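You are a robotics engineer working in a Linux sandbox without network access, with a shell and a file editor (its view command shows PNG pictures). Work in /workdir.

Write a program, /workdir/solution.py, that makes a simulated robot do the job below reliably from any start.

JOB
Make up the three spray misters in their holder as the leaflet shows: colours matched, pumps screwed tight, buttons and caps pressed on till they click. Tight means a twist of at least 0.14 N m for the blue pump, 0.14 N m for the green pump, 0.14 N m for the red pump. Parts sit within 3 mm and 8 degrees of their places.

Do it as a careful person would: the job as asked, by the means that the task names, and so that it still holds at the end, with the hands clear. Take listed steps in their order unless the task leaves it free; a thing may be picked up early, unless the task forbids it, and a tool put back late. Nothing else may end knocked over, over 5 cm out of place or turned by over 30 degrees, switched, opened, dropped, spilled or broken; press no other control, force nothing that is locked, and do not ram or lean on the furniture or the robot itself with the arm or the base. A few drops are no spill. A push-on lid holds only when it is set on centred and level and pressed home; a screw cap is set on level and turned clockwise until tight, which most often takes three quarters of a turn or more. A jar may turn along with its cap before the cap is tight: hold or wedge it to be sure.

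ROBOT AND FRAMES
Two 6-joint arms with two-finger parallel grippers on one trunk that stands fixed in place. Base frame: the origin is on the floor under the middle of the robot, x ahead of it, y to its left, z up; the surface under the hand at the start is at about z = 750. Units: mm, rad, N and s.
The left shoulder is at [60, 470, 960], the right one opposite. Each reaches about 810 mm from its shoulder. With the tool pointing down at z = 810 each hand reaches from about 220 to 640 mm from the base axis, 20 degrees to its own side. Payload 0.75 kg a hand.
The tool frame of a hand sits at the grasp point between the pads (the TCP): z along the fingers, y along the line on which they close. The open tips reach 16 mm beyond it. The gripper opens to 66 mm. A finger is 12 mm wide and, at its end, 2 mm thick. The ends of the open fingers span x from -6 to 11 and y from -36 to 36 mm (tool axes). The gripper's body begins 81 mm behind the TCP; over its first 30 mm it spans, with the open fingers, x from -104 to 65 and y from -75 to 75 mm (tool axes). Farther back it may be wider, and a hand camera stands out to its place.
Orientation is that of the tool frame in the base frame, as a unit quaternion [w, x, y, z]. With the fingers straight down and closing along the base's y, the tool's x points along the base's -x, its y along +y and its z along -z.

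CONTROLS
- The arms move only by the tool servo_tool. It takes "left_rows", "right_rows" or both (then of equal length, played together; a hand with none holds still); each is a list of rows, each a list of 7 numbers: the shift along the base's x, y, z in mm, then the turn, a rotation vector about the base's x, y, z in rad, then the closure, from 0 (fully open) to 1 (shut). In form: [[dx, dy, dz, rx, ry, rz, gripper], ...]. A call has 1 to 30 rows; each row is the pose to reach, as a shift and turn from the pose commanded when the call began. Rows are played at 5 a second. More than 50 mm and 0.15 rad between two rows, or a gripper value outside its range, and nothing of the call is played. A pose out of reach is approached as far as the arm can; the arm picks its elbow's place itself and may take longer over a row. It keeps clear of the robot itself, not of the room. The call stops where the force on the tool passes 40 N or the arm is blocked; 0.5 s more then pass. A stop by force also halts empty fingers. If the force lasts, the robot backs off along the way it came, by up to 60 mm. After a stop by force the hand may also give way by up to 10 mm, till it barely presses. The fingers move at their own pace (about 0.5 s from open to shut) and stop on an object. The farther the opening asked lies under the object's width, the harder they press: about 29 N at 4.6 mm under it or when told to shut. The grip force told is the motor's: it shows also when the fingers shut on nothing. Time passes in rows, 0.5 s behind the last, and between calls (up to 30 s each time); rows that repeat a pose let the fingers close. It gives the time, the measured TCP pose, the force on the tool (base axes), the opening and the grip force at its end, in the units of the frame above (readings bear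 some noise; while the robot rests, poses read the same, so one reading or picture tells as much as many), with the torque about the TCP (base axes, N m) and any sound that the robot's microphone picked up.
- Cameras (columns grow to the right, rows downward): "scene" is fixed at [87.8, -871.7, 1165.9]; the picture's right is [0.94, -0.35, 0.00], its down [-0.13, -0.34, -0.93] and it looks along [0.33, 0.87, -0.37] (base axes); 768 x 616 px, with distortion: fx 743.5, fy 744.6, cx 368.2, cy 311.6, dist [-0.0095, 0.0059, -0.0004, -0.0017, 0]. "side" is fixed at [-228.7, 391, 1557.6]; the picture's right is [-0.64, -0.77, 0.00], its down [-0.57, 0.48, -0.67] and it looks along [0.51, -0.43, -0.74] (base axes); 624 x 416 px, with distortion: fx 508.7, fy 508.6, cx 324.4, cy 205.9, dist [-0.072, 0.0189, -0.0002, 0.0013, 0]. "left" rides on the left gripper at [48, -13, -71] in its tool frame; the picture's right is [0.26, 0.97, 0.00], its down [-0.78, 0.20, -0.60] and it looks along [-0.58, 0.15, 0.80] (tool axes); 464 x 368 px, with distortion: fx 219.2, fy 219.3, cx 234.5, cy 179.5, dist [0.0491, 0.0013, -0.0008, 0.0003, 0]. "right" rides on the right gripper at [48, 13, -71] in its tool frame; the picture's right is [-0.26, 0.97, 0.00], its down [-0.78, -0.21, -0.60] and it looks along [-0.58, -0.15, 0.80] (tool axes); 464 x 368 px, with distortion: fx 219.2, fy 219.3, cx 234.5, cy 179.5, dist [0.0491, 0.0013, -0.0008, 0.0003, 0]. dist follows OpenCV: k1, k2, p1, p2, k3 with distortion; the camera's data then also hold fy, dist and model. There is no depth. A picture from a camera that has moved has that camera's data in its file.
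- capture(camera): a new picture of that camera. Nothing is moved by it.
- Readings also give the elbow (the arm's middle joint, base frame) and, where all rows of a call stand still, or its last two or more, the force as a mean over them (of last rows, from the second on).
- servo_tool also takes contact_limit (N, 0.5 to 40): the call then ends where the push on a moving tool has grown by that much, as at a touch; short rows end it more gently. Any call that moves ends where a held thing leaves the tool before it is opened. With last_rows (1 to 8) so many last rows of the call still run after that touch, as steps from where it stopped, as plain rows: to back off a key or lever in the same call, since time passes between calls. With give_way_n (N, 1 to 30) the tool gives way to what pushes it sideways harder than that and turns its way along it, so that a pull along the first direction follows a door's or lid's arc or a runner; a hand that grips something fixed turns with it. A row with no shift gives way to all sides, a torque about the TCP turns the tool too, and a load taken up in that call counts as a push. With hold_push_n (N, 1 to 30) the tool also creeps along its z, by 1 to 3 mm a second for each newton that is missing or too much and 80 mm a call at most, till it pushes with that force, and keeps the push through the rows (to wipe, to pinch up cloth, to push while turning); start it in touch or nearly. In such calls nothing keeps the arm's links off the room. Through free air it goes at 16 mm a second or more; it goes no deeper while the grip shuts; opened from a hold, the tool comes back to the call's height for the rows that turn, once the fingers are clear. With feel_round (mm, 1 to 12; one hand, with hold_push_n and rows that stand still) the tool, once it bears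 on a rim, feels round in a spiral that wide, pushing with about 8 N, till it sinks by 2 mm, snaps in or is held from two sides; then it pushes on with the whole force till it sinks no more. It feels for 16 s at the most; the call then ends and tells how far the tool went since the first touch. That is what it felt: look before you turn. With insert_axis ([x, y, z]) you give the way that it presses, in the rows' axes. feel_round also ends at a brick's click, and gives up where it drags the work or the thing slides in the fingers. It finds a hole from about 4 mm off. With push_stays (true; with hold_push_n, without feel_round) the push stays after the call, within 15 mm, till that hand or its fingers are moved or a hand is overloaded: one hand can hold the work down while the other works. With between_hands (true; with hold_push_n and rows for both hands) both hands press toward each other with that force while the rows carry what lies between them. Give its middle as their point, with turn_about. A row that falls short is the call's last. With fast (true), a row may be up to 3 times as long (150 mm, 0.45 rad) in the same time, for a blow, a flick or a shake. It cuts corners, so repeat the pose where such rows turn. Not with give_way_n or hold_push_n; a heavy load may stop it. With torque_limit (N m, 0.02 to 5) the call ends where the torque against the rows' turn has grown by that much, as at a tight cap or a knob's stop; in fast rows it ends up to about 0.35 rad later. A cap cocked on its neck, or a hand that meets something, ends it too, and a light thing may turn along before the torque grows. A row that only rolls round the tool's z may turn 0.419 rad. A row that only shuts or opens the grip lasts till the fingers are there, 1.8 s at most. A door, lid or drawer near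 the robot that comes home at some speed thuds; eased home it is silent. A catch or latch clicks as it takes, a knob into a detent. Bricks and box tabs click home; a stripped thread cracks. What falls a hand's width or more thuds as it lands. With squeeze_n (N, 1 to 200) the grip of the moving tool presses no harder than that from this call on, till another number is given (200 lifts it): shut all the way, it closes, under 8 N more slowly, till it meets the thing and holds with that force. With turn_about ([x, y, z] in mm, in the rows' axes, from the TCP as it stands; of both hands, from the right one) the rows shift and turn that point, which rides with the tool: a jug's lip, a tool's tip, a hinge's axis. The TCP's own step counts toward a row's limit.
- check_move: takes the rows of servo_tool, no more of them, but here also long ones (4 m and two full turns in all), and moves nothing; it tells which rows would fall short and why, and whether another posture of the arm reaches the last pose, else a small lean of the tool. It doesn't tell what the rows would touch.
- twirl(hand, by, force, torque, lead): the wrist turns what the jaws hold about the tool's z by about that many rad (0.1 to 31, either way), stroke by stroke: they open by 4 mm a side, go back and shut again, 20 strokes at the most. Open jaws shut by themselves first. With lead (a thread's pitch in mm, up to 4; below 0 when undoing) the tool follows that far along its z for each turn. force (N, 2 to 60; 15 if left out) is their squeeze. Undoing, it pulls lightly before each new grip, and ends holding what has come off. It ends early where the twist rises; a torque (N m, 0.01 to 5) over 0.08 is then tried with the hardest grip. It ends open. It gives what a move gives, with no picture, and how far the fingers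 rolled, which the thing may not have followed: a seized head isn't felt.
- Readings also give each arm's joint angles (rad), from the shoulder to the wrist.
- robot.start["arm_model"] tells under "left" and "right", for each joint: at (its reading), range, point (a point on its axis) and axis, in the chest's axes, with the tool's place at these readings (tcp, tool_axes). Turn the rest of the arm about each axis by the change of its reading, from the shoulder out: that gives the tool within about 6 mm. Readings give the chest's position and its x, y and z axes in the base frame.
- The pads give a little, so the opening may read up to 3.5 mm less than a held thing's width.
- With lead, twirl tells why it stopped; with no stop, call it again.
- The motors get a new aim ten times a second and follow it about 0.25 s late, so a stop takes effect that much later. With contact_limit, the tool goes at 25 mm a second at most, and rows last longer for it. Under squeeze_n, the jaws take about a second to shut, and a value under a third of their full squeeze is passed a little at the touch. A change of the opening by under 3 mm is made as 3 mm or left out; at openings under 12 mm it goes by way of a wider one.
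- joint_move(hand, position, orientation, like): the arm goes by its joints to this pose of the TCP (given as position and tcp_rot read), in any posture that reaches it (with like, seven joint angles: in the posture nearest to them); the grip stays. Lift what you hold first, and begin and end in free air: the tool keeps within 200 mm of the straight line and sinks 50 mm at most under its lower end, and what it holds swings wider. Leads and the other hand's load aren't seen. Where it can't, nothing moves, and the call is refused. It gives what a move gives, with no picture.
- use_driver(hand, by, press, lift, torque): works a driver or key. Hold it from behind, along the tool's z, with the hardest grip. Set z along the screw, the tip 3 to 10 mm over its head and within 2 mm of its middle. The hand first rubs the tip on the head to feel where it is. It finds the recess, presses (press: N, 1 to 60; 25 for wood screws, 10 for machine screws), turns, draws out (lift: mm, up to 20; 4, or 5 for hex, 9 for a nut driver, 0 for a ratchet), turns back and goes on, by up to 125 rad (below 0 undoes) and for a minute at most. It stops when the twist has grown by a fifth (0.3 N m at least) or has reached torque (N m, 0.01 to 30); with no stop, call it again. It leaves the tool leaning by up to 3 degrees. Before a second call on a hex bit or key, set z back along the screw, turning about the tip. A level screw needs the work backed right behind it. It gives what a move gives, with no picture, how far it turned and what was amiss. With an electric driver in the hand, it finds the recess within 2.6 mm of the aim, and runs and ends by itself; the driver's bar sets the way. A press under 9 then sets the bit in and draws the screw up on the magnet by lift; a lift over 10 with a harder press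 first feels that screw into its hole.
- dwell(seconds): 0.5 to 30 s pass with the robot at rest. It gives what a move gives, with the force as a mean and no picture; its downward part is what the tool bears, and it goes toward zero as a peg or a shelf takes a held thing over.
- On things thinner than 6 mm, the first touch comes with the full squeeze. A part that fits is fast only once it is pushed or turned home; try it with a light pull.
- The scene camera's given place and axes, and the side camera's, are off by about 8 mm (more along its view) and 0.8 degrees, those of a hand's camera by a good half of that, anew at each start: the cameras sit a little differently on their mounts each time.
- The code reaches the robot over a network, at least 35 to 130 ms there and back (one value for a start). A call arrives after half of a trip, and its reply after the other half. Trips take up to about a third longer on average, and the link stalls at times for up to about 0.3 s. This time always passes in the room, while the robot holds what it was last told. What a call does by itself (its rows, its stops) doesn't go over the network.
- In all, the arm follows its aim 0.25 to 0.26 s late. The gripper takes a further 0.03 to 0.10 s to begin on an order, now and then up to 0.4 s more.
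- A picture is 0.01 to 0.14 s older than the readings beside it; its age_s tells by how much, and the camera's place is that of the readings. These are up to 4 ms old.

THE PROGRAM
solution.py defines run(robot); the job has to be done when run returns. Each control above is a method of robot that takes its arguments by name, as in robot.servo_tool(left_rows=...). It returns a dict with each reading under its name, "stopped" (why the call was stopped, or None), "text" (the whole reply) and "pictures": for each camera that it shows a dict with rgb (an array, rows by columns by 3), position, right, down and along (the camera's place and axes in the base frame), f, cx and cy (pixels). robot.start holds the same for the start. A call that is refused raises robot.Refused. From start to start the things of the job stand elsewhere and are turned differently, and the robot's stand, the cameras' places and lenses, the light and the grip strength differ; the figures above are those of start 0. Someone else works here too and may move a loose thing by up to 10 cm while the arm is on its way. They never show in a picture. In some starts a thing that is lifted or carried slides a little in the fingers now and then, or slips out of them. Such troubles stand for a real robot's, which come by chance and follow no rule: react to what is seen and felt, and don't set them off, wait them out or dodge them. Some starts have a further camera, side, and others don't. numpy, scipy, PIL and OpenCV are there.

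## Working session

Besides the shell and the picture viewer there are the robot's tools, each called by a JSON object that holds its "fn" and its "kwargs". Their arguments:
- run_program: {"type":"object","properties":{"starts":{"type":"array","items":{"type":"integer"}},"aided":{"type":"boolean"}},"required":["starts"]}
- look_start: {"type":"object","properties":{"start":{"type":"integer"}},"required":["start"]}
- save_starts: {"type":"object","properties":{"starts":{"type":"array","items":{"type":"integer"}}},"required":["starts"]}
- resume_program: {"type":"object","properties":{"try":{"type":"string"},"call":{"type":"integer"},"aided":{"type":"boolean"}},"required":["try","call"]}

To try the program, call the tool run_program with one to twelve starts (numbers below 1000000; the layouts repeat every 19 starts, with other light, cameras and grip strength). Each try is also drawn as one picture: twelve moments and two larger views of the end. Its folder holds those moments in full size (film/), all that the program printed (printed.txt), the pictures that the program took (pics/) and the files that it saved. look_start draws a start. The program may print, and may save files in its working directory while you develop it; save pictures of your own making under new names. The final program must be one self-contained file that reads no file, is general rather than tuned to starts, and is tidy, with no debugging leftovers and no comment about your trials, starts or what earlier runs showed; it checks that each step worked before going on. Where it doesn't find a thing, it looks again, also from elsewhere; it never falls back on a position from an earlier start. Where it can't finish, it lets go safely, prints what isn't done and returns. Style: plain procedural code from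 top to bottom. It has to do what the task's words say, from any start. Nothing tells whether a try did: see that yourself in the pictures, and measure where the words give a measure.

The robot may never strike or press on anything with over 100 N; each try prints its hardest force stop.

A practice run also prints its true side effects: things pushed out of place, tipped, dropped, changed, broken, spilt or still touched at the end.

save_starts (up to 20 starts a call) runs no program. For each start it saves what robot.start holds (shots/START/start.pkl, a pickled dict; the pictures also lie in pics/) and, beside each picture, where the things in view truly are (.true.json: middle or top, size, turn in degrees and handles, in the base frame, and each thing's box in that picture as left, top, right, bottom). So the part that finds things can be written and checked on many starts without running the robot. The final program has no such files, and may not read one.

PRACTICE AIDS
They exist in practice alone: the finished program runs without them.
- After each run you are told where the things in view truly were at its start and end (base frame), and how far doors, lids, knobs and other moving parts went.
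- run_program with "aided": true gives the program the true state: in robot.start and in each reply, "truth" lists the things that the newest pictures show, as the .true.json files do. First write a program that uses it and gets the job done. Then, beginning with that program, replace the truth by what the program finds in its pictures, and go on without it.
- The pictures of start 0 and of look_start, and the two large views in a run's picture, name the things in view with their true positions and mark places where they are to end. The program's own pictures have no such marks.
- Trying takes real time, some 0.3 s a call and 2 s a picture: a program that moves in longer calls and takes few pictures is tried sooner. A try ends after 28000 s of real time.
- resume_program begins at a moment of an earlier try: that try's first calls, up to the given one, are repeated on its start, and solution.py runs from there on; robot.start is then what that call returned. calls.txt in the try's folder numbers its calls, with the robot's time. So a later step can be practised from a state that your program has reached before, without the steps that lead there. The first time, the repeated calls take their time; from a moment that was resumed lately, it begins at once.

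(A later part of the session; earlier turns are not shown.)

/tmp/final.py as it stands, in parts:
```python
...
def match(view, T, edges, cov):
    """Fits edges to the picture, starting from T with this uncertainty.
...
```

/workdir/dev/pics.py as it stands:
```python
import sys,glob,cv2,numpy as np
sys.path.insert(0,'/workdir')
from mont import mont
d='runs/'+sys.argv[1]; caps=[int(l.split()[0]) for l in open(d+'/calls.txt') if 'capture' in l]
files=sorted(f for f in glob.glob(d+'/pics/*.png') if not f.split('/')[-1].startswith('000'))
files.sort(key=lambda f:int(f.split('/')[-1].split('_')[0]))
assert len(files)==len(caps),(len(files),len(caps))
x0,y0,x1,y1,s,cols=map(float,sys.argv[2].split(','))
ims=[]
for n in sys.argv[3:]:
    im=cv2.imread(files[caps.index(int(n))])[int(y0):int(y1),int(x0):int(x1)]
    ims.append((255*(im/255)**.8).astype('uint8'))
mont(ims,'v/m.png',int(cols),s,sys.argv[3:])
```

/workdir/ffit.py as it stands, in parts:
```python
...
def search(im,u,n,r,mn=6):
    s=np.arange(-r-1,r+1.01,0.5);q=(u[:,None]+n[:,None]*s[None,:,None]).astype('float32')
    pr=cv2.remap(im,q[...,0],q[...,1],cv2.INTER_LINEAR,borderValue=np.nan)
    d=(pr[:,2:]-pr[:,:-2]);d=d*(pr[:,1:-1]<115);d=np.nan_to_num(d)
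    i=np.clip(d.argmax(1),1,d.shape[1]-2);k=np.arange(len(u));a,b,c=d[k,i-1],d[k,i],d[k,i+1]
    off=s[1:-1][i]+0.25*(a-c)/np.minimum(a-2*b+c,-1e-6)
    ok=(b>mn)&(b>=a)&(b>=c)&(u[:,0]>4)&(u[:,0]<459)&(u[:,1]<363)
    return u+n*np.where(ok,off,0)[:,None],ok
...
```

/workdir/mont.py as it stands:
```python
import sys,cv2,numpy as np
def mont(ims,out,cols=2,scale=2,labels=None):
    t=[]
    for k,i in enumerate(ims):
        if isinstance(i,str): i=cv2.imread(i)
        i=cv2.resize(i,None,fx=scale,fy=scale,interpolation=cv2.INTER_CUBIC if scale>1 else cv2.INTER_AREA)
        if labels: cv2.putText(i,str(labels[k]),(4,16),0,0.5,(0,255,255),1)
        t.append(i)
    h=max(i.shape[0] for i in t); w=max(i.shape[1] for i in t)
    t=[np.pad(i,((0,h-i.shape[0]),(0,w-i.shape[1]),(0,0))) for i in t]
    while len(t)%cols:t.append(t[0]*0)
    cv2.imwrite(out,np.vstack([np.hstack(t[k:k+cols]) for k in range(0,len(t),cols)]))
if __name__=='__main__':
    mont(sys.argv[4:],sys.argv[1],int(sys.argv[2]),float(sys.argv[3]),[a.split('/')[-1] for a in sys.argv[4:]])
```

```bash
cd /workdir; awk '/CHECKPOINT cap0/{f=1} f' runs/038_start108/log.txt | grep -v "   step" | cut -c1-230 | head -80
```

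```text
[1269] CHECKPOINT cap0
[1269] plan cap 0 right [25.7  0. ]
[1271] look r [ 378.8 -315.2  830.1] cap:0.79 
[1275] look r [ 382.7 -314.9  802.8] cap:0.76 
[1281] look r [ 384.3 -314.7  787.2] cap:0.63 
[1286] gap 22.2
[1287] look r [ 381.7 -315.   780.3] cap:1.00 gap 22.2 held p=[ 2.1 -0.3  7.3] ax=[-1.  0.]
[1289] look r [ 379.7 -315.8  805.2] cap:0.97 gap 22.2 held p=[ 2.1 -0.3  7.2] ax=[-1.1 -0. ]
[1291] look r [ 286.9 -106.5  958.6] cap:0.71 but:1.00 pumR:0.80 botR:1.00 hol:0.88 gap 22.2 held p=[ 2.1 -0.3  7.2] ax=[-1.1 -0. ]
[1294] look r [ 286.3 -106.5  946.5] cap:0.64 pumR:0.77 botR:1.00 rinR:0.86 hol:0.89 gap 22.2 held p=[ 2.1 -0.2  7.2] ax=[-1.2 -0. ]
[1297] PIVOT cap 0.47211895910780677 0.44820505058098525 [ -5.1   0.8   7.3   2.  -25.1   6.4]
[1297] look r [ 286.  -106.1  943.4] cap:0.33 pumR:0.71 botR:0.96 rinR:0.86 hol:0.89 gap 22.2 held p=[ 5.6  1.7 16.2] ax=[23.2  3.2]
[1297] LOWERED cap 21.3 [1.1 3.  2.6] [0. 0.] 4.0 4.9
[1302] PIVOT cap 0.5333333333333333 0.5402500788268141 [ 6.7  0.4  6.8 -0.1  7.7  2.1]
[1302] look r [ 285.8 -105.6  963.9] cap:0.63 but:1.00 pumR:0.75 hol:0.79 botR:0.96 gap 22.2 held p=[10.   1.1 18.8] ax=[13.4  1.8]
[1303] look r [ 285.7 -105.6  964. ] cap:0.59 pumR:0.69 hol:0.79 botR:0.96 gap 22.2 held p=[ 6.3  1.3 17.5] ax=[14.   3.6]
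[1312] look r [ 289.8 -102.   954.4] cap:0.40 pumR:0.93 botR:0.86 rinR:1.00 hol:0.77 gap 22.2 held p=[ 6.3  1.3 17.5] ax=[14.   3.6]
[1313] GATE cap 28.4 miss [ -1.9  -0.2 -29. ]
[1314] look r [ 289.8 -102.3  951.5] cap:0.63 pumR:0.86 botR:0.89 rinR:1.00 hol:0.78 gap 22.2 held p=[ 5.9  1.4 18.2] ax=[14.5  3.2]
[1321] look r [292.6 -98.4 935.1] cap:0.71 pumR:1.00 rinR:0.94 hol:0.67 gap 22.2 held p=[11.   2.6 24.7] ax=[12.8  4.1]
[1323] LOWERED cap 1.5 [-3.2 -6.5 -0.5] [0. 0.] -0.4 1.7
[1329] PRESSED -7.4 [1.5 2.5 1.8]
[1336] look r [293.8 -92.9 969.4] cap:0.71 hol:0.72 pumR:1.00 gap 22.2 held p=[10.9  3.4 27. ] ax=[13.1  3.5]
[1337] look r [293.8 -92.9 969.4] cap:0.71 hol:0.72 gap 22.2 held p=[10.9  3.6 27. ] ax=[13.2  3.4]
[1343] look r [294.8 -89.6 961.4] cap:0.71 pumR:1.00 hol:0.75 gap 22.2 held p=[15.   4.  26.7] ax=[12.   3.5]
[1349] GATE cap 27.7 miss [ -2.2  -0.7 -27.7]
[1350] PIVOT cap 0.2834821428571428 0.24760193060695912 [ -2.1   0.1  11.7   0.7 -10.6   1.5]
[1350] look r [298.  -84.5 956.7] cap:0.82 pumR:1.00 cap:0.78 gap 22.2 held p=[16.5  4.5 40. ] ax=[20.4  4.3]
[1353] look r [299.6 -82.4 948.4] cap:0.93 cap:0.80 gap 22.2 held p=[15.3  4.5 32.1] ax=[20.4  4.2]
[1360] LOWERED cap 2.0 [2.6 4.2 5.8] [0.9 0. ] 3.3 0.1
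[1369] PRESSED -8.4 [ 3.   5.9 14.3]
[1378] PIVOT cap 0.3333333333333333 0.550663395667073 [-3.6  0.5  0.   0.6 -1.7 -5.7]
[1378] look r [299.2 -82.8 973.8] cap:0.38 hol:0.72 cap:0.87 gap 21.8 held p=[12.4  4.5 32.3] ax=[22.3  2.6]
[1382] look r [299.4 -88.5 969.9] cap:0.18 hol:0.67 gap 21.8 held p=[12.4  4.5 32.3] ax=[22.3  2.6]
[1388] look r [299.  -87.8 963.6] cap:0.40 hol:0.71 gap 21.8 held p=[12.4  4.5 32.3] ax=[22.3  2.6]
[1390] GATE cap 27.8 miss [  0.2  -1.  -27.8]
[1391] PIVOT cap 0.5286343612334802 0.4746312702150056 [-1.   0.2 -0.7  0.2 -3.6  1.7]
[1391] look r [299.5 -88.4 959.8] cap:0.70 hol:0.68 gap 21.8 held p=[13.2  5.1 30.3] ax=[24.   3.9]
[1399] PIVOT cap 0.34013605442176864 0.2284891555520317 [ 2.2 -0.1 -4.5 -0.6  7.  -2. ]
[1399] look r [301.2 -87.  938.5] cap:0.36 gap 21.8 held p=[13.2  4.5 24.9] ax=[17.5  2.5]
[1406] LOWERED cap -0.3 [4.8 7.5 5.3] [-0.9  0. ] 3.0 0.6
[1417] PRESSED -7.5 [ 1.9  7.3 14.2]
[1426] look r [300.1 -90.8 967.7] cap:0.32 hol:0.68 gap 21.8 held p=[13.2  4.5 24.9] ax=[17.5  2.5]
[1429] look r [299.4 -88.  963.6] cap:0.23 hol:0.70 gap 21.8 held p=[13.2  4.5 24.9] ax=[17.5  2.5]
[1433] look r [298.4 -89.5 956.8] cap:0.27 hol:0.71 gap 21.8 held p=[13.2  4.5 24.9] ax=[17.5  2.5]
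[1436] GATE cap 27.3 miss [  0.3  -1.1 -27.3]
[1437] look r [298.3 -89.8 953.3] cap:0.55 cap:0.75 gap 21.8 held p=[13.2  4.5 24.9] ax=[17.5  2.5]
[1446] PIVOT cap 0.45454545454545453 0.6486189335789432 [ 1.2  0.  -2.1  0.1 -4.1  0.3]
[1446] look r [298.6 -89.5 938.2] cap:0.74 gap 21.8 held p=[15.8  4.7 22.9] ax=[22.   2.8]
[1453] LOWERED cap 1.8 [1.7 2.1 2.3] [0.  0.8] 0.9 1.5
[1462] PRESSED -8.0 [ 3.   7.3 13.9]
[1470] look r [300.  -87.6 963.1] cap:0.32 hol:0.69 gap 21.8 held p=[15.8  4.7 22.9] ax=[22.   2.8]
[1473] look r [301.9 -86.4 961.2] cap:0.27 hol:0.72 gap 21.8 held p=[15.8  4.7 22.9] ax=[22.   2.8]
[1477] look r [301.4 -87.5 952.7] cap:0.27 cap:0.74 gap 21.8 held p=[15.8  4.7 22.9] ax=[22.   2.8]
[1480] GATE cap 27.9 miss [  0.4  -1.  -27.9]
[1481] look r [301.4 -88.1 949.5] cap:0.09 cap:0.76 gap 21.8 held p=[15.8  4.7 22.9] ax=[22.   2.8]
[1490] look r [301.9 -87.8 934.1] cap:0.36 gap 21.8 held p=[15.8  4.7 22.9] ax=[22.   2.8]
[1495] LOWERED cap -0.2 [3.2 4.  0.9] [ 0.  -0.8] 1.3 0.7
[1503] PRESSED -7.7 [ 3.1  7.1 12.2]
[1511] look r [301.1 -86.2 964.6] cap:0.36 hol:0.69 gap 21.8 held p=[15.8  4.7 22.9] ax=[22.   2.8]
[1513] look r [ 402.8 -309.6  832.1] cap:0.27 gap 21.8 held p=[15.8  4.7 22.9] ax=[22.   2.8]
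[1523] look r [ 402.7 -312.1  829.2] cap:0.21 
[1523] SETBACK red cap it does not go onto its seat
[1527] look r [ 347.6 -329.9  968.5]  
[1529] look r [ 369.1 -351.5  963.8] hol:0.98 
[1531] look r [ 346.5 -300.   964.9]  
[1533] look r [ 392.6 -256.1  963.7] hol:0.88 
[1535] look r [ 419.8 -272.8  963.7] hol:1.00 
[1537] look r [ 389.7 -221.5  965. ]  
[1539] look r [ 472.2 -250.8  960.6]  
[1541] look r [ 496.8 -269.7  962.3]  
[1543] look r [ 468.9 -217.5  963.9]  
[1546] look l [ 300.9  127.5 1027. ] hol:0.96 cap:0.82 pumB:1.00 botB:0.97 
[1548] look l [ 303.5  364.9 1035.3]  
[1550] look l [ 443.7  418.6 1027.1]  
[1552] look l [ 447.9  194.7 1024.9] hol:0.89 cap:0.72 pumB:0.76 botB:0.93 
[1554] look l [ 383.8   37.  1028. ] hol:0.92 cap:0.74 cap:0.87 
[1557] look r [ 306.2 -130.2 1023. ] hol:0.86 but:1.00 pumR:0.74 botR:0.93 
[1559] look r [ 301.3 -366.1 1033.4]  
[1561] look r [ 443.7 -421.  1027.2]  
```

```bash
cd /workdir; grep -h -B1 -A2 "PIVOT" runs/03[0-8]_start*/log.txt | grep -c PIVOT; grep -h "look .* held p=" runs/03[3-8]_start*/log.txt | wc -l; grep "PIVOT" runs/03[0-8]_start*/log.txt | cut -c6-160 | head -120
```

```text
35
2687
030_start57/log.txt:[46] PIVOT botR 0.6628242074927954 0.8105507517607611 [-0.8 -0.8  2.3  1.1 -0.6  0.4]
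030_start57/log.txt:[1206] PIVOT cap 0.5753968253968254 0.6485882884283267 [ -1.    0.3  -3.7   1.  -10.6   1.2]
030_start57/log.txt:[1210] PIVOT cap 0.5344827586206896 0.6048063128281691 [ 1.7 -0.2  2.3 -1.  10.3  0. ]
030_start58/log.txt:[1263] PIVOT cap 0.6946564885496184 0.7223524519689501 [-1.6 -0.1  0.7  0.4 -2.1 -0.6]
030_start58/log.txt:[1267] PIVOT cap 0.6115702479338843 0.6085756435356529 [ 1.5  0.2 -1.3 -0.1  1.8  0.2]
030_start59/log.txt:[1200] PIVOT cap 0.6468531468531469 0.6804064028664123 [ 0.6  0.1 -0.9  1.2  0.8 -0.7]
030_start59/log.txt:[1247] PIVOT cap 0.6699346405228758 0.8032535146841124 [ 0.5  0.1 -1.   1.   0.8 -0.6]
030_start61/log.txt:[1113] PIVOT cap 0.6666666666666667 0.7672239879073657 [-1.2  0.  -2.7 -0.4 -4.3  0. ]
030_start64/log.txt:[1125] PIVOT but 0.6666666666666666 0.770612097952136 [ 0.5  0.   1.1  0.1 11.8 -0.2]
030_start66/log.txt:[243] PIVOT botB 0.5823863636363635 0.7962680519983503 [-0.6 -0.4  0.6  0.4 -0.8  0.9]
030_start66/log.txt:[1059] PIVOT but 0.6923076923076923 0.770612097952136 [-0.2 -0.2  2.7 -0.1 11.6  0.1]
030_start68/log.txt:[1391] PIVOT cap 0.5916030534351144 0.7099720795104192 [-2.1 -0.   0.7  0.2 -3.  -0.9]
030_start72/log.txt:[394] PIVOT rinG 0.3125 0.6559181469282042 [ 1.3  0.  -1.   0.1 15.7 -0.2]
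030_start75/log.txt:[319] PIVOT botR 0.6772334293948126 0.8778565547473999 [-0.6  0.6  1.9 -0.7 -0.7 -0.9]
030_start75/log.txt:[796] PIVOT pumB 0.5625 0.619528024488034 [-0.4  0.   0.1  0.2 -1.9 -0.3]
037_start85/log.txt:[629] PIVOT pumB 0.6428571428571429 0.6504846204046394 [ 0.8  0.1 -0.6 -0.   5.   0. ]
037_start85/log.txt:[674] PIVOT pumB 0.5806451612903226 0.6685840734641022 [ 1.   0.  -0.8 -0.1  9.5  0.5]
037_start85/log.txt:[1154] PIVOT cap 0.6238244514106583 0.8557692307692308 [ 0.9  0.2 -3.4 -0.  -2.1 -0. ]
037_start91/log.txt:[948] PIVOT pumB 0.4230769230769231 0.7850351748752129 [ 1.2 -0.3 -0.4  1.5 13.7 -2.3]
037_start92/log.txt:[1163] PIVOT but 0.6666666666666666 0.7587587937188032 [ 1.2  0.3 -2.8  0.3 -1.8  0.1]
037_start93/log.txt:[1370] PIVOT cap 0.506993006993007 0.6223951573551669 [-1.5 -0.4  0.2  0.6 -2.  -1.2]
038_start100/log.txt:[224] PIVOT botB 0.6916426512968299 0.8151764394736246 [-0.4 -0.1 -0.2  0.3 -0.5 -1.9]
038_start101/log.txt:[169] PIVOT botR 0.6703470031545742 0.7337133550488599 [ 1.4 -0.1 -3.3 -0.3  3.2 -0.6]
038_start104/log.txt:[173] PIVOT botG 0.6871345029239766 0.8952297788739989 [-0.8 -0.2  4.3  0.4 -0.1 -0.4]
038_start107/log.txt:[1328] PIVOT cap 0.5702479338842975 0.5595238095238093 [ 0.7  0.2 -1.7 -0.2  0.2  0.5]
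038_start108/log.txt:[1297] PIVOT cap 0.47211895910780677 0.44820505058098525 [ -5.1   0.8   7.3   2.  -25.1   6.4]
038_start108/log.txt:[1302] PIVOT cap 0.5333333333333333 0.5402500788268141 [ 6.7  0.4  6.8 -0.1  7.7  2.1]
038_start108/log.txt:[1350] PIVOT cap 0.2834821428571428 0.24760193060695912 [ -2.1   0.1  11.7   0.7 -10.6   1.5]
038_start108/log.txt:[1378] PIVOT cap 0.3333333333333333 0.550663395667073 [-3.6  0.5  0.   0.6 -1.7 -5.7]
038_start108/log.txt:[1391] PIVOT cap 0.5286343612334802 0.4746312702150056 [-1.   0.2 -0.7  0.2 -3.6  1.7]
038_start108/log.txt:[1399] PIVOT cap 0.34013605442176864 0.2284891555520317 [ 2.2 -0.1 -4.5 -0.6  7.  -2. ]
038_start108/log.txt:[1446] PIVOT cap 0.45454545454545453 0.6486189335789432 [ 1.2  0.  -2.1  0.1 -4.1  0.3]
038_start111/log.txt:[561] PIVOT rinB 0.38 0.8171681469282043 [ 1.9 -0.2 -0.3  1.5 16.5 -2.8]
038_start113/log.txt:[197] PIVOT botB 0.594059405940594 0.571564799594116 [-0.3 -0.4  0.8  0.3 -0.2  0.5]
038_start113/log.txt:[547] PIVOT pumB 0.6785714285714286 0.739528024488034 [-0.  -0.   0.2 -0.1  0.7  0.3]
```

```bash
cd /workdir; cat > dev/heldstats.py <<'E'
import re,glob,numpy as np,collections
np.set_printoptions(precision=1,suppress=True,linewidth=200)
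E=collections.defaultdict(list)
for f in sorted(glob.glob('runs/03[0-8]_start*/log.txt')):
    kind=None;ep=None
    for l in open(f):
        m=re.match(r'\[(\d+)\] plan (\w{3})',l)
        if m: kind=m[2];ep=[];E[kind].append((f[5:17],m[1],ep))
        m=re.match(r'\[(\d+)\] look .*held p=\[(.*?)\] ax=\[(.*?)\]',l)
        if m and ep is not None:
            s=re.search(kind+r'\w?:([\d.]+)',l)
            ep.append([int(m[1]),float(s[1]) if s else -1,*map(float,m[2].split()),*map(float,m[3].split())])
for k,eps in E.items():
    eps=[(f,n,np.array(e)) for f,n,e in eps if len(e)>1 and not(f.endswith('108') and k=='cap')]
    A=np.vstack([e for _,_,e in eps])
    print(k,len(eps),'pctl 0,1,50,99,100'); print(np.percentile(A[:,1:],[0,1,50,99,100],axis=0))
    big=[(f,n,e[-1,2:]-e[0,2:],e[:,1].min()) for f,n,e in eps if np.abs(e[:,2:]-e[0,2:]).max(0)[[0,2]].max()>3 or np.abs(e[:,5]-e[0,5]).max()>6]
    for b in big: print('   ',*b)
E
python dev/heldstats.py
```

```text
bot 130 pctl 0,1,50,99,100
[[  0.4  -0.4  -1.5   4.1 -20.3  -0.7]
 [  0.5  -0.1  -0.8   5.1 -16.7  -0.6]
 [  0.9   2.1  -0.1   8.6  -0.2   0. ]
 [  1.    4.8   0.9  10.6   2.    0.4]
 [  1.    6.1   1.6  10.9   2.8   0.8]]
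    037_start89/ 198 [ 0.8 -0.3 -4.   2.6  0.1] 0.72
    038_start104 96 [-0.5  0.1  0.7  1.7  0. ] 0.77
rin 125 pctl 0,1,50,99,100
[[  0.6  -0.2  -0.3   5.8 -17.5  -1. ]
 [  0.7   0.3  -0.2   6.4 -17.3  -0.9]
 [  0.9   2.   -0.1   9.   -1.5   0.1]
 [  1.    5.1   0.2  10.5   0.6   0.6]
 [  1.    5.9   0.3  11.6   1.1   2.4]]
    030_start72/ 349 [ -1.    0.   -0.6 -15.4   0.2] 0.75
    038_start111 520 [ -0.6   0.1   0.2 -16.3   2.2] 0.92
tub 96 pctl 0,1,50,99,100
[[  0.7  -0.6  -1.    4.1 -27.9  -1.3]
 [  0.7  -0.4  -1.    5.7 -27.7  -0.6]
 [  0.9   2.1  -0.3   8.9  -0.3   0.1]
 [  1.    4.3   0.4  11.3   0.8   0.4]
 [  1.    4.4   0.5  11.6   0.9   0.5]]
pum 96 pctl 0,1,50,99,100
[[  0.6  -2.1  -0.2   5.2 -32.1  -0.5]
 [  0.7  -1.8  -0.2   6.3 -21.2  -0.4]
 [  0.8  -0.3   0.    9.   -0.4   0. ]
 [  1.    1.9   0.2  12.8   0.9   0.9]
 [  1.    3.3   0.3  13.1   1.1   1.8]]
    030_start61/ 728 [ 0.   0.   4.6 -1.6  0.1] 0.79
    037_start85/ 570 [ -1.3  -0.1   0.6 -11.    0.4] 0.63
    037_start89/ 853 [-1.2  0.   4.   0.1 -0.2] 0.69
    037_start91/ 885 [ -1.6  -0.1   0.8 -14.6   1.8] 0.77
but 96 pctl 0,1,50,99,100
[[ -1.   -0.3  -0.2   5.  -22.4  -0.7]
 [  0.6  -0.2  -0.1   5.2 -21.6  -0.4]
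 [  1.    2.4   0.1   8.6  -0.5   0. ]
 [  1.    5.6   0.4  10.    0.4   0.3]
 [  1.    6.4   0.5  12.2   0.5   0.5]]
    030_start64/ 1094 [ -1.9   0.2   1.2 -10.7   0.3] 0.67
    030_start66/ 994 [ -2.7  -0.2   3.2 -11.3  -0.2] 0.77
    037_start92/ 1138 [ 1.6  0.5 -2.9  0.   0.3] -1.0
cap 99 pctl 0,1,50,99,100
[[  0.6   0.5  -0.6   4.2 -23.4  -0.9]
 [  0.6   1.   -0.5   4.7 -21.2  -0.5]
 [  0.9   2.9  -0.1   7.8  -1.4   0. ]
 [  1.    5.4   0.3   9.7   0.    1. ]
 [  1.    5.6   0.8  11.3   9.3   1.4]]
    030_start57/ 1185 [ 0.4  0.3 -1.  -0.2  0.1] 0.69
    037_start85/ 1134 [ 1.7  0.3 -4.3  2.3 -0.2] 0.79
```

```bash
cd /workdir; grep -n "STOPPED\|SETBACK\|TEXT\|TRUTH" runs/038_start{103,109,102,113,104,92,111}/log.txt | grep -v "torque" | cut -c6-330
```

```text
038_start103/log.txt:324:[362] TRUTH red bottle [343. -73. 843.] 1 -> [344. -73. 822.] 0
038_start103/log.txt:365:[413] TRUTH red bottle [ 341. -175.  844.] 1 -> [ 341. -174.  822.] 0
038_start103/log.txt:409:[460] TRUTH green bottle [343. -74. 845.] 1 -> [344. -73. 822.] 0
038_start103/log.txt:455:[506] TRUTH blue bottle [346.  27. 845.] 1 -> [349.  26. 822.] 0
038_start103/log.txt:703:[756] TRUTH dip tube [348.  24. 942.] 1 -> [349.  27. 827.] 0
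038_start103/log.txt:762:[820] TRUTH dip tube [342. -77. 939.] 0 -> [344. -74. 827.] 0
038_start103/log.txt:813:[876] TRUTH dip tube [ 341. -175.  938.] 0 -> [ 341. -173.  827.] 0
038_start103/log.txt:1422:[1544] STOPPED servo_tool stopped in row 2 (right hand): the force on the tool passed its limit at 40 N (the readings are from after the stop); the commanded pose is now the measured one | t: 1946.3 stops so far: 1, the hardest at 40 N stopped in row 2 (right hand): the force on the tool passed its
038_start109/log.txt:200:[248] TRUTH red bottle [439. 201. 852.] 1 -> [441. 197. 814.] 0
038_start109/log.txt:202:[248] SETBACK red bottle it does not go onto its seat
038_start109/log.txt:331:[399] TRUTH red bottle [440. 200. 849.] 1 -> [441. 197. 814.] 0
038_start109/log.txt:333:[399] SETBACK red bottle it does not go onto its seat
038_start109/log.txt:468:[560] TRUTH red bottle [442. 201. 850.] 1 -> [442. 195. 814.] 0
038_start109/log.txt:470:[560] SETBACK red bottle it does not go onto its seat
038_start109/log.txt:474:[566] SETBACK red bottle it is not where it was
038_start109/log.txt:518:[617] TRUTH red bottle [370. -32. 845.] 0 -> [371. -33. 822.] 0
038_start109/log.txt:560:[668] TRUTH red bottle [ 369. -233.  844.] 1 -> [ 369. -232.  822.] 0
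038_start109/log.txt:608:[719] TRUTH green bottle [371. -34. 842.] 1 -> [371. -34. 822.] 0
038_start109/log.txt:634:[753] STOPPED servo_tool stopped in row 2 (right hand): the held thing left the tool; the commanded pose is now the measured one | t: 810.7 stopped in row 2 (right hand): the held thing left the tool; the commanded pose is now the measured one
038_start109/log.txt:635:[753] SETBACK green bottle it has left the fingers
038_start109/log.txt:636:[757] TRUTH green bottle [ 371. -133.  847.] 0 -> [ 370. -133.  822.] 0
038_start109/log.txt:682:[804] TRUTH blue bottle [371. -33. 845.] 0 -> [372. -34. 822.] 0
038_start109/log.txt:980:[1110] TRUTH dip tube [371. -36. 942.] 3 -> [372. -34. 827.] 0
038_start109/log.txt:1035:[1171] TRUTH dip tube [ 369. -133.  939.] 1 -> [ 369. -132.  827.] 0
038_start109/log.txt:1093:[1234] TRUTH dip tube [ 368. -233.  941.] 1 -> [ 370. -233.  827.] 0
038_start102/log.txt:119:[146] TRUTH red bottle [354. -25. 844.] 4 -> [352. -22. 822.] 0
038_start102/log.txt:158:[194] TRUTH red bottle [ 434. -206.  845.] 1 -> [ 433. -206.  822.] 0
038_start102/log.txt:187:[224] TEXT servo_tool t: 283.1 left hand out of reach, approached as far as the arm can: row 1 (row 1: the arm is stretched; short by 9.0 mm and 0.052 rad)
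038_start102/log.txt:188:[225] SETBACK green bottle the arm has fallen short
038_start102/log.txt:204:[246] TRUTH green bottle [525. 285. 856.] 7 -> [522. 284. 814.] 0
038_start102/log.txt:206:[246] SETBACK green bottle its seat is out of reach with this grip
038_start102/log.txt:247:[293] TRUTH green bottle [354. -22. 845.] 0 -> [353. -22. 822.] 0
038_start102/log.txt:286:[341] TRUTH green bottle [ 394. -115.  845.] 0 -> [ 393. -114.  822.] 0
038_start102/log.txt:337:[393] TRUTH blue bottle [353. -23. 846.] 0 -> [353. -22. 822.] 0
038_start102/log.txt:704:[772] TRUTH dip tube [351. -23. 941.] 1 -> [352. -22. 827.] 0
038_start102/log.txt:757:[830] TRUTH dip tube [ 394. -113.  940.] 1 -> [ 393. -113.  827.] 0
038_start102/log.txt:814:[894] TRUTH dip tube [ 432. -206.  940.] 0 -> [ 433. -206.  827.] 0
038_start113/log.txt:98:[125] TRUTH red bottle [282. -92. 842.] 0 -> [282. -93. 822.] 0
038_start113/log.txt:146:[173] TRUTH green bottle [337. -11. 846.] 0 -> [338. -12. 822.] 0
038_start113/log.txt:191:[217] TRUTH blue bottle [396.  71. 845.] 1 -> [396.  70. 822.] 0
038_start113/log.txt:380:[404] TRUTH dip tube [392.  70. 937.] 3 -> [395.  71. 827.] 0
038_start113/log.txt:432:[462] TRUTH dip tube [338. -10. 939.] 3 -> [338. -12. 827.] 0
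038_start113/log.txt:490:[525] TRUTH dip tube [280. -95. 936.] 1 -> [282. -93. 827.] 0
038_start113/log.txt:938:[1038] TEXT servo_tool t: 1296.3 right hand out of reach, approached as far as the arm can: row 3 (row 3: the arm can't take that pose from this posture; short by 6.0 mm and 0.0 rad)
038_start113/log.txt:939:[1039] SETBACK blue cap the arm has fallen short
038_start104/log.txt:69:[96] TRUTH red bottle [268. -95. 841.] 2 -> [266. -95. 822.] 0
038_start104/log.txt:157:[191] TRUTH green bottle [330. -16. 842.] 0 -> [331. -18. 822.] 0
038_start104/log.txt:200:[234] TRUTH blue bottle [394.  61. 842.] 1 -> [394.  60. 822.] 0
038_start104/log.txt:401:[433] TRUTH dip tube [394.  62. 942.] 3 -> [393.  60. 827.] 0
038_start104/log.txt:455:[492] TRUTH dip tube [330. -19. 941.] 2 -> [331. -17. 827.] 0
038_start104/log.txt:508:[550] TRUTH dip tube [266. -96. 941.] 1 -> [266. -95. 827.] 0
038_start104/log.txt:955:[1068] TEXT servo_tool t: 1262.0 right hand out of reach, approached as far as the arm can: row 1 (row 1: the arm can't take that pose from this posture; short by 12.0 mm and 0.052 rad)
038_start104/log.txt:956:[1069] SETBACK blue cap the arm has fallen short
038_start111/log.txt:10:[28] SETBACK holder it has been moved
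038_start111/log.txt:135:[165] TRUTH red bottle [300. -63. 842.] 0 -> [301. -62. 822.] 0
038_start111/log.txt:174:[212] TRUTH red bottle [ 257. -155.  846.] 0 -> [ 258. -154.  822.] 0
038_start111/log.txt:215:[254] TRUTH green bottle [300. -64. 844.] 1 -> [301. -63. 822.] 0
038_start111/log.txt:259:[298] TRUTH blue bottle [344.  28. 844.] 0 -> [344.  28. 822.] 0
038_start111/log.txt:522:[561] TRUTH blue neck ring [345.  28. 887.] 1 -> [344.  28. 900.] 16
038_start111/log.txt:606:[647] TRUTH dip tube [343.  28. 936.] 2 -> [344.  27. 827.] 0
038_start111/log.txt:659:[705] TRUTH dip tube [301. -63. 940.] 1 -> [301. -63. 827.] 0
038_start111/log.txt:715:[766] TRUTH dip tube [ 256. -155.  939.] 1 -> [ 257. -153.  827.] 0grep: runs/038_start92/log.txt: No such file or directory
```

```bash
cd /workdir; sed -n 1385,1450p runs/038_start103/log.txt | cut -c1-250
```

```text
[1511]    step [  0.4   0.2 -10.3] drop 2.6 went 2.8 behind 0.0 F [ 0.4 -0.2  2.3]
[1512]    step [ 0.8  0.2 -7.5] drop 1.8 went 2.1 behind 0.0 F [0.3 0.4 2.1]
[1513]    step [ 0.2  0.  -5.3] drop 1.8 went 1.7 behind 0.0 F [0.4 0.7 2.1]
[1514]    step [ 0.2 -0.  -3.6] drop 1.8 went 2.2 behind 0.0 F [0.7 0.1 1.9]
[1514] LOWERED cap 1.4 [0.7 0.1 1.9] [0. 0.] 2.0 0.2
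[1515]    step [ 0.2 -0.  -1.4] drop 2.0 went 0.4 behind 1.3 F [-0.4  0.3  4.9]
[1516]    step [-0.4 -0.  -1.1] drop 2.0 went 0.3 behind 2.7 F [ 0.8  0.4 10.8]
[1517] SOUND ['heard: snap']
[1517]    step [-1.8 -0.2 -0.7] drop 2.0 went 1.0 behind 3.4 F [ 1.6  1.9 13.7]
[1517] PRESSED -0.2 [ 1.6  1.9 13.7]
[1522] look r [ 343.4 -169.8  946.8] cap:0.80 pumR:0.73 botR:0.66 rinR:0.96 hol:0.69 
[1522] SEATED cap 0.4 0.4 ([345.0, -73.0, 902.0], -53.0, 0, [887.0, 917.0])
[1522] CHECKPOINT return
[1522] ROOM 27
[1522] DRAG right [173.  -0. 113.  -0.] 0 [629.7]
[1524] look r [ 341.9 -247.4  860.7] rinR:0.70 hol:0.73 
[1525]    step [  0.1   3.6 -75.7] drop 12.0 went 13.2 behind 0.0 F [2.6 1.2 2.4]
[1526]    step [  0.1  -0.8 -62.5] drop 12.0 went 14.4 behind 0.0 F [-1.9 -1.1  2.1]
[1527]    step [  3.   -0.4 -48.1] drop 12.0 went 12.4 behind 0.0 F [-1.9 -1.7  1.8]
[1528]    step [  1.1   0.  -35.8] drop 10.7 went 11.0 behind 0.0 F [-1.  -0.5  1.8]
[1529] look r [ 340.5 -245.1  809.5] hol:0.77 
[1530]    step [ -0.    0.8 -24.6] drop 7.4 went 6.8 behind 0.0 F [ 0.6 -0.7  2.6]
[1531]    step [ -1.1   0.  -17.8] drop 5.3 went 4.1 behind 0.4 F [ 2.3 -0.1  1.7]
[1532]    step [ -1.9   0.4 -13.7] drop 4.1 went 4.0 behind 0.0 F [0.6 0.3 2.5]
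[1533]    step [-0.9  0.2 -9.7] drop 2.9 went 2.9 behind 0.0 F [1.5 0.5 1.8]
[1534]    step [ 0.4 -0.  -6.8] drop 2.0 went 3.3 behind 0.0 F [0.6 0.4 2. ]
[1535]    step [ 0.8 -0.2 -3.4] drop 1.8 went 1.1 behind 0.4 F [ 0.4 -0.6  2.4]
[1536]    step [ 0.9 -0.  -2.3] drop 1.8 went 2.1 behind 0.0 F [ 0.3 -1.1  2.5]
[1536] HOOKED [343.5 -69.1 -91.9] by [-50.   0.   0.] ([339.0, -73.0, 767.0], -92.0, 0, [750.0, 784.0])
[1536]    haul -0.9 [-1.2 -0.8  0.2 -0.6  0.4 -0. ] [ 0.3 -1.1  2.5] [ 1.2 -0.2 -5.8]
[1537]    haul 6.7 [-3.3  6.8 -1.5 -0.2  0.7  0.1] [-3.  -2.2  2.2] [ 4.8  2.1 -4.3]
[1538]    haul 12.1 [ 1.4 12.1 -3.7 -0.2  0.1 -0.6] [-5.5 -6.5  3.2] [ 3.9  6.4 -2.3]
[1539]    haul 14.3 [ 5.4 14.1 -5.4 -0.5  0.2 -1.2] [ -6.3 -13.2   5.4] [-0.9 14.4 -0.6]
[1540]    haul 22.2 [ 5.3 22.  -4.2  0.2 -0.4 -0.6] [ -3.1 -11.4   3.1] [-5.8 16.5 -0.4]
[1541]    haul 31.7 [ 3.  31.6 -4.4 -0.2 -0.1 -0.3] [-2.1 -5.8  0.1] [-8.3 16.9  0.1]
[1542]    haul 41.6 [-0.2 41.6 -3.8  0.  -0.2  0.2] [ -3.2 -12.5   5.4] [-7.3 16.9 -0.1]
[1543]    haul 51.7 [ 0.9 51.7 -4.4  0.1  0.4  0.1] [ -2.7 -10.4   2.5] [-7.1 16.8  0.3]
[1544] STOPPED servo_tool stopped in row 2 (right hand): the force on the tool passed its limit at 40 N (the readings are from after the stop); the commanded pose is now the measured one | t: 1946.3 stops so far: 1, the hardest at 40 N stopped in row
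[1549] look r [326.2 -48.5 958.2] cap:0.74 pumG:0.87 hol:0.86 botG:0.88 
[1549] HOLDER [342.3 -25.2 -92.2] 0.8571428571428571 ([339.0, -29.0, 767.0], -92.0, 0, [750.0, 784.0])
[1549] ROOM 27
[1549] DRAG right [173.   32.  116.9  51.5] 0 [585.9]
[1551] look r [ 370.9 -201.6  858.6] botR:0.95 hol:0.78 
[1552]    step [ -0.7   1.3 -73.5] drop 12.0 went 13.5 behind 0.0 F [1.  0.8 3. ]
[1553]    step [  1.1   0.3 -60. ] drop 12.0 went 11.0 behind 0.0 F [1.3 1.5 2.3]
[1554]    step [  0.2   0.3 -49. ] drop 12.0 went 12.8 behind 0.0 F [0.9 0.4 2. ]
[1555]    step [  0.1   0.4 -36.2] drop 10.9 went 10.7 behind 0.0 F [0.8 0.7 2. ]
[1556] look r [ 370.6 -201.1  810.7] hol:0.78 
[1557]    step [ -0.9   0.7 -25.6] drop 7.7 went 7.8 behind 0.0 F [ 1.2 -0.5  1.9]
[1558]    step [ -0.5  -0.8 -17.8] drop 5.3 went 6.9 behind 0.0 F [ 0.3 -0.3  1.7]
[1559]    step [  0.4  -0.6 -10.8] drop 3.3 went 2.5 behind 0.2 F [0.7 1.6 2.2]
[1560]    step [-0.   0.2 -8.3] drop 2.5 went 2.3 behind 0.0 F [1.1 0.2 2.2]
[1561]    step [ 0.1 -0.1 -6. ] drop 1.8 went 2.2 behind 0.0 F [1.  1.6 2. ]
[1562]    step [ 0.7 -0.3 -3.8] drop 1.8 went 2.2 behind 0.0 F [-0.1 -0.3  2.3]
[1563]    step [ 1.2 -0.  -1.6] drop 1.6 went 2.2 behind 0.0 F [-2.4 -1.   2.5]
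[1563] HOOKED [342.8 -24.9 -92.2] by [-40.8  -0.9   7.2] ([339.0, -29.0, 767.0], -92.0, 0, [750.0, 784.0])
[1563]    haul -1.8 [-1.7 -1.3 -0.6  0.   0.1  0.1] [-2.4 -1.   2.5] [ 2.1 -1.2 -2.2]
[1564]    haul 5.6 [ 1.5  5.5 -2.4 -0.   0.2 -0.1] [-4.2 -2.2  2.3] [ 3.7  0.9 -0.5]
[1565]    haul 12.8 [ 7.  11.  -4.8 -0.2  0.2 -0.3] [-4.6 -5.1  2.8] [2.4 4.5 1.8]
[1566]    haul 16.2 [12.6 12.5 -5.2 -0.6  0.3 -1.2] [ -7.1 -10.1   2.9] [-1.9 13.1  3.1]
[1567]    haul 23.9 [15.1 19.7 -4.1 -0.  -0.4 -0.7] [ -4.4 -10.6   1.7] [-7.9 17.7  3.2]
[1568]    haul 33.1 [15.6 29.4 -3.9 -0.2 -0.2 -0.5] [ -1.8 -11.1   0.4] [-11.8  19.8   3.2]
[1569]    haul 42.4 [15.  39.7 -4.1  0.2  0.1  0.2] [ -2.7 -12.1   3.4] [-11.7  20.3   3.4]
[1570]    haul 53.7 [17.8 50.7 -4.8 -0.   0.2  0.1] [ -2.5 -11.    2.3] [-11.1  18.8   4.3]
[1571]    haul 60.3 [19.9 56.9 -3.7 -0.1 -0.   0.4] [ -5.1 -12.4   3.4] [-9.7 17.4  4.2]
[1577] look l [322.7  47.3 959.2] cap:0.67 cap:0.62 pumG:0.83 hol:0.79 
```

```bash
cd /workdir; sed -n 60,202p runs/038_start109/log.txt | grep -v "   step" | cut -c1-220; sed -n 470,520p runs/038_start109/log.txt | grep -v "   step" | cut -c1-220
```

```text
[83] look l [447.4 199.6 900.3] botR:0.58 botB:0.93 botG:0.90 
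[88] look l [447.5 200.4 880.5] botR:0.57 botG:0.90 botB:0.85 
[93] gap 21.3
[94] look l [446.  199.8 873.5] botR:0.54 botB:0.91 botG:0.86 gap 21.3 held p=[1.6 0.  8.5] ax=[-7.9 -0. ]
[96] look l [444.1 201.2 894.8] botR:0.56 botG:0.82 botB:0.94 gap 21.3 held p=[1.7 0.4 8.7] ax=[-7.9  0.1]
[98] look l [368.4 -37.4 920.7] botR:0.59 hol:0.98 gap 21.3 held p=[1.7 0.5 8.8] ax=[-7.9  0.1]
[100] look l [374.  -34.3 914.5] botR:0.63 hol:0.98 gap 21.3 held p=[1.7 0.5 8.8] ax=[-8.   0.1]
[102] look l [372.5 -33.9 902.6] botR:0.63 hol:0.93 gap 21.3 held p=[1.7 0.5 8.8] ax=[-8.   0.1]
[102] GATE botR 21.7 miss [ -0.9   0.5 -21.7]
[103] look l [372.5 -33.9 902.6] botR:0.63 hol:0.93 gap 21.3 held p=[1.8 0.5 8.8] ax=[-8.  0.]
[106] LOWERED botR 21.4 [ 4.8 -7.1 10.4] [0. 0.] 4.8 1.5
[109] look l [373.3 -33.9 922.7] botR:0.63 hol:0.93 gap 21.3 held p=[2.1 0.4 9. ] ax=[-8.   0.1]
[111] look l [372.  -31.6 906.8] botR:0.62 hol:0.95 gap 21.3 held p=[2.2 0.3 9.1] ax=[-8.1  0.1]
[115] GATE botR 23.5 miss [ -0.9  -0.3 -23.5]
[116] look l [372.1 -33.8 905. ] botR:0.62 hol:0.94 gap 21.3 held p=[2.1 0.3 9.1] ax=[-8.1  0.1]
[121] LOWERED botR 20.7 [ 5.1 -6.3  9.9] [0. 0.] 2.6 2.4
[124] look l [370.5 -33.2 916.3] botR:0.63 hol:0.94 gap 21.3 held p=[1.9 0.2 9.2] ax=[-8.1  0.1]
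[125] look l [370.5 -33.1 916.2] botR:0.62 hol:0.94 gap 21.3 held p=[1.8 0.2 9.2] ax=[-8.1  0.1]
[127] look l [370.2 -31.9 907.6] botR:0.63 hol:0.94 gap 21.3 held p=[1.6 0.1 9.2] ax=[-8.1  0.1]
[128] GATE botR 22.9 miss [ -0.1   0.2 -22.9]
[129] look l [370.  -31.6 904.3] botR:0.61 hol:0.92 gap 21.3 held p=[1.6 0.1 9.2] ax=[-8.1  0.1]
[134] LOWERED botR 20.5 [ 4.3 -5.8 11.2] [0.9 0. ] 2.0 2.6
[139] look l [372.3 -34.  917.7] botR:0.58 hol:0.93 gap 21.3 held p=[1.4 0.1 9.2] ax=[-8.1  0.1]
[141] look l [371.5 -30.9 902.3] botR:0.62 hol:0.92 gap 21.3 held p=[1.8 0.  9.4] ax=[-8.1  0.1]
[141] GATE botR 20.8 miss [  0.8   1.6 -20.8]
[142] look l [371.6 -30.9 902.3] botR:0.63 hol:0.92 gap 21.3 held p=[1.9 0.  9.5] ax=[-8.1  0.1]
[151] LOWERED botR 20.0 [ 2.1 -5.8 13.5] [-0.9  0. ] 1.3 4.4
[157] look l [372.  -32.9 921.8] botR:0.57 hol:0.92 gap 21.0 held p=[ 1.6 -0.   9.5] ax=[-8.1  0.1]
[159] look l [372.5 -33.1 916.7] botR:0.57 hol:0.92 gap 21.0 held p=[ 1.2 -0.1  9.5] ax=[-8.1  0.1]
[161] look l [371.7 -30.5 905.6] botR:0.58 hol:0.93 gap 21.0 held p=[ 0.9 -0.1  9.6] ax=[-8.1  0.1]
[164] GATE botR 22.8 miss [  0.4  -0.1 -22.8]
[165] look l [373.5 -31.1 904.7] botR:0.55 hol:0.91 gap 21.0 held p=[ 0.8 -0.2  9.6] ax=[-8.1  0.1]
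[169] LOWERED botR 19.7 [ 4.5 -5.9  8.2] [0.  0.8] 1.4 2.2
[175] look l [373.4 -31.  922.5] botR:0.56 hol:0.94 gap 21.0 held p=[ 0.7 -0.2  9.7] ax=[-8.1  0.1]
[177] look l [371.5 -29.5 908.6] botR:0.56 hol:0.90 gap 21.0 held p=[ 0.7 -0.2  9.8] ax=[-8.1  0.1]
[182] GATE botR 21.2 miss [ -0.   -0.3 -21.2]
[183] look l [371.6 -29.8 902.9] botR:0.54 hol:0.92 gap 21.0 held p=[ 0.7 -0.2  9.8] ax=[-8.1  0.1]
[188] LOWERED botR 19.5 [ 1.8 -2.6  9.7] [ 0.  -0.8] 0.7 0.9
[194] look l [371.7 -29.8 922.3] botR:0.55 hol:0.91 gap 21.0 held p=[ 0.1 -0.3  9.7] ax=[-8.1  0.1]
[197] look l [372.6 -30.8 912.9] botR:0.53 hol:0.94 gap 21.0 held p=[ 0.1 -0.3  9.7] ax=[-8.1  0.1]
[200] look l [372.6 -31.1 907.6] botR:0.55 hol:0.93 gap 21.0 held p=[ 0.1 -0.3  9.7] ax=[-8.1  0.1]
[201] GATE botR 22.2 miss [  0.3   0.8 -22.2]
[202] look l [371.9 -30.5 903.8] botR:0.54 hol:0.92 gap 21.0 held p=[ 0.1 -0.3  9.7] ax=[-8.1  0.1]
[205] LOWERED botR 19.6 [ 4.9 -6.9  9.9] [1.7 0. ] 2.2 1.8
[211] look l [371.2 -30.9 921. ] botR:0.55 hol:0.91 gap 21.0 held p=[-0.3 -0.3  9.8] ax=[-8.1  0.1]
[213] look l [374.1 -27.1 910.4] botR:0.54 hol:0.90 gap 20.6 held p=[-0.3 -0.3  9.8] ax=[-8.1  0.1]
[217] look l [373.1 -26.5 901.7] botR:0.55 hol:0.92 gap 20.6 held p=[-0.3 -0.4  9.9] ax=[-8.   0.1]
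[217] GATE botR 19.9 miss [  1.2   1.6 -19.9]
[218] look l [373.1 -26.5 901.7] botR:0.55 hol:0.92 gap 20.6 held p=[-0.4 -0.4 10. ] ax=[-8.   0.1]
[225] LOWERED botR 19.0 [ 4.3 -5.1 12.3] [-1.7  0. ] 0.8 1.7
[233] look l [372.6 -26.7 920.1] botR:0.54 hol:0.90 gap 20.6 held p=[-0.4 -0.4 10. ] ax=[-8.   0.1]
[235] look l [439.8 204.2 909.9] botR:0.53 botG:0.76 botB:0.94 gap 20.6 held p=[-0.4 -0.4 10. ] ax=[-8.   0.1]
[248] TRUTH red bottle [439. 201. 852.] 1 -> [441. 197. 814.] 0
[248] look l [440.5 205.8 894.3] botR:0.61 botG:0.92 botB:1.00 
[248] SETBACK red bottle it does not go onto its seat
[560] SETBACK red bottle it does not go onto its seat
[562] plan botR 2 left [9.7 8. ]
[564] look l [442.3 202.3 911. ] botR:0.47 botG:0.94 botB:0.93 
[566] look l [443.4 200.3 900. ] botR:0.49 botG:0.95 botB:0.96 
[566] SETBACK red bottle it is not where it was
[570] look l [411.2 222.1 962.3] botG:0.81 botB:0.96 rinB:1.00 rinG:0.87 
[572] look l [406.3 191.6 962.3] botR:0.95 botB:0.98 botG:0.96 rinB:1.00 
[572] plan botR 2 left [-35.3   8. ]
[574] look l [447.1 195.3 918.3] botR:1.00 botB:0.96 botG:0.85 
[577] look l [447.1 199.  899.4] botR:0.96 botG:0.84 botB:0.98 
[583] look l [446.9 196.3 879. ] botR:0.95 botB:1.00 botG:0.83 
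[588] gap 20.6
[589] look l [445.9 197.7 873.2] botR:0.89 botB:1.00 botG:0.81 gap 20.6 held p=[ 1.9 -0.4  9.2] ax=[-8.1  0. ]
[591] look l [444.2 199.  894.5] botR:0.89 botG:0.84 botB:0.95 gap 20.6 held p=[ 2.  -0.4  9.1] ax=[-8.1  0. ]
[593] look l [373.3 -32.  922.4] botR:0.85 hol:0.92 botB:0.95 rinG:0.88 gap 20.6 held p=[ 2.  -0.4  9.1] ax=[-8.  0.]
[597] look l [377.8 -28.8 914.1] botR:0.86 hol:0.86 botB:0.96 rinG:0.81 gap 20.6 held p=[ 2.  -0.4  9. ] ax=[-8.  0.]
[601] look l [374.8 -29.  904.5] botR:0.84 hol:0.95 botB:0.87 rinG:0.89 gap 20.6 held p=[ 2.  -0.4  9. ] ax=[-8.  0.]
[601] GATE botR 23.3 miss [  0.8  -0.1 -23.3]
[602] look l [374.9 -29.1 904.5] botR:0.84 hol:0.92 botB:0.86 rinG:0.86 gap 20.6 held p=[ 2.  -0.4  9. ] ax=[-8.  0.]
[614] LOWERED botR 0.0 [ 6.  -9.6  2.5] [0. 0.] 1.2 0.5
[617] TRUTH red bottle [370. -32. 845.] 0 -> [371. -33. 822.] 0
[617] look l [375.6 -29.8 914.4] botR:0.96 hol:0.89 botB:0.97 rinG:0.89 
[617] plan botR 0 right [54.4  0. ]
```

```bash
cd /workdir; sed -n 1,62p runs/038_start109/log.txt | grep -v "   step\|haul" | cut -c1-260; python dev/pics.py 038_start109 0,0,464,368,1,3 83 94 98 103 570 574
```

```text
[11] FOUND hol[412,-98]8/0 pumR[434,-457]6/0 pumB[425,-386]7/0 pumG[443,-529]3/0 tub[481,-388]3/0 tub[489,-449]2/0 tub[497,-511]2/0 but[391,-513]1/0 but[383,-452]2/0 but[376,-391]2/0 cap[349,-541]2/0 cap[342,-479]2/0 cap[334,-418]2/0
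[22] FOUND hol[412,-99]12/0 pumR[434,-457]6/0 pumB[425,-386]7/0 pumG[443,-530]3/0 tub[482,-388]3/0 tub[490,-450]2/0 tub[497,-511]2/0 but[391,-513]1/0 but[384,-453]2/0 but[377,-392]2/0 cap[349,-541]2/0 cap[342,-480]2/0 cap[334,-419]2/0 rinR[345,271]6/0 rinG[346
[22] CHECKPOINT survey
[22] DRAG right [  0.    5.   65.9 -12.7] 0 [403.7]
[25] look r [415.2 -95.6 849.9] hol:0.82 
[29] look r [419.  -97.7 813.5] hol:0.76 
[35] HOOKED [ 412.2  -99.1 -100.7] by [ 48.3 -12.6  -1.1] ([409.0, -101.0, 767.0], -101.0, 0, [750.0, 784.0])
[48] look r [ 362.2 -169.9  963.3] hol:1.00 
[48] HOLDER [ 394.9 -141.4 -101.2] 1.0 ([393.0, -144.0, 767.0], -102.0, 0, [750.0, 784.0])
[48] DRAG right [-100.     5.  -100.   -57.7] 0 [190.7]
[50] look r [417.9 -41.4 851.1] hol:0.85 botB:0.77 
[54] look r [420.9 -43.4 815.5] hol:0.75 
[61] HOOKED [ 395.4 -142.2 -101.3] by [ -3.9 -28.1  12.7] ([393.0, -144.0, 767.0], -102.0, 0, [750.0, 784.0])
[75] look r [ 344.  -162.2  967.4] hol:1.00 botB:0.97 
[75] HOLDER [ 367.2 -132.6  -90.2] 1.0 ([365.0, -133.0, 767.0], -91.0, 0, [750.0, 784.0])
[75] CHECKPOINT bottle0
[78] look l [375.2 221.7 959.2] botR:0.59 botG:0.74 botB:0.95 rinB:1.00 rinR:1.00 
[78] plan botR 2 left [10.  8.]
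[80] look l [448.4 198.1 916.2] botR:0.59 botB:0.93 botG:0.85 
[83] look l [447.4 199.6 900.3] botR:0.58 botB:0.93 botG:0.90 
```

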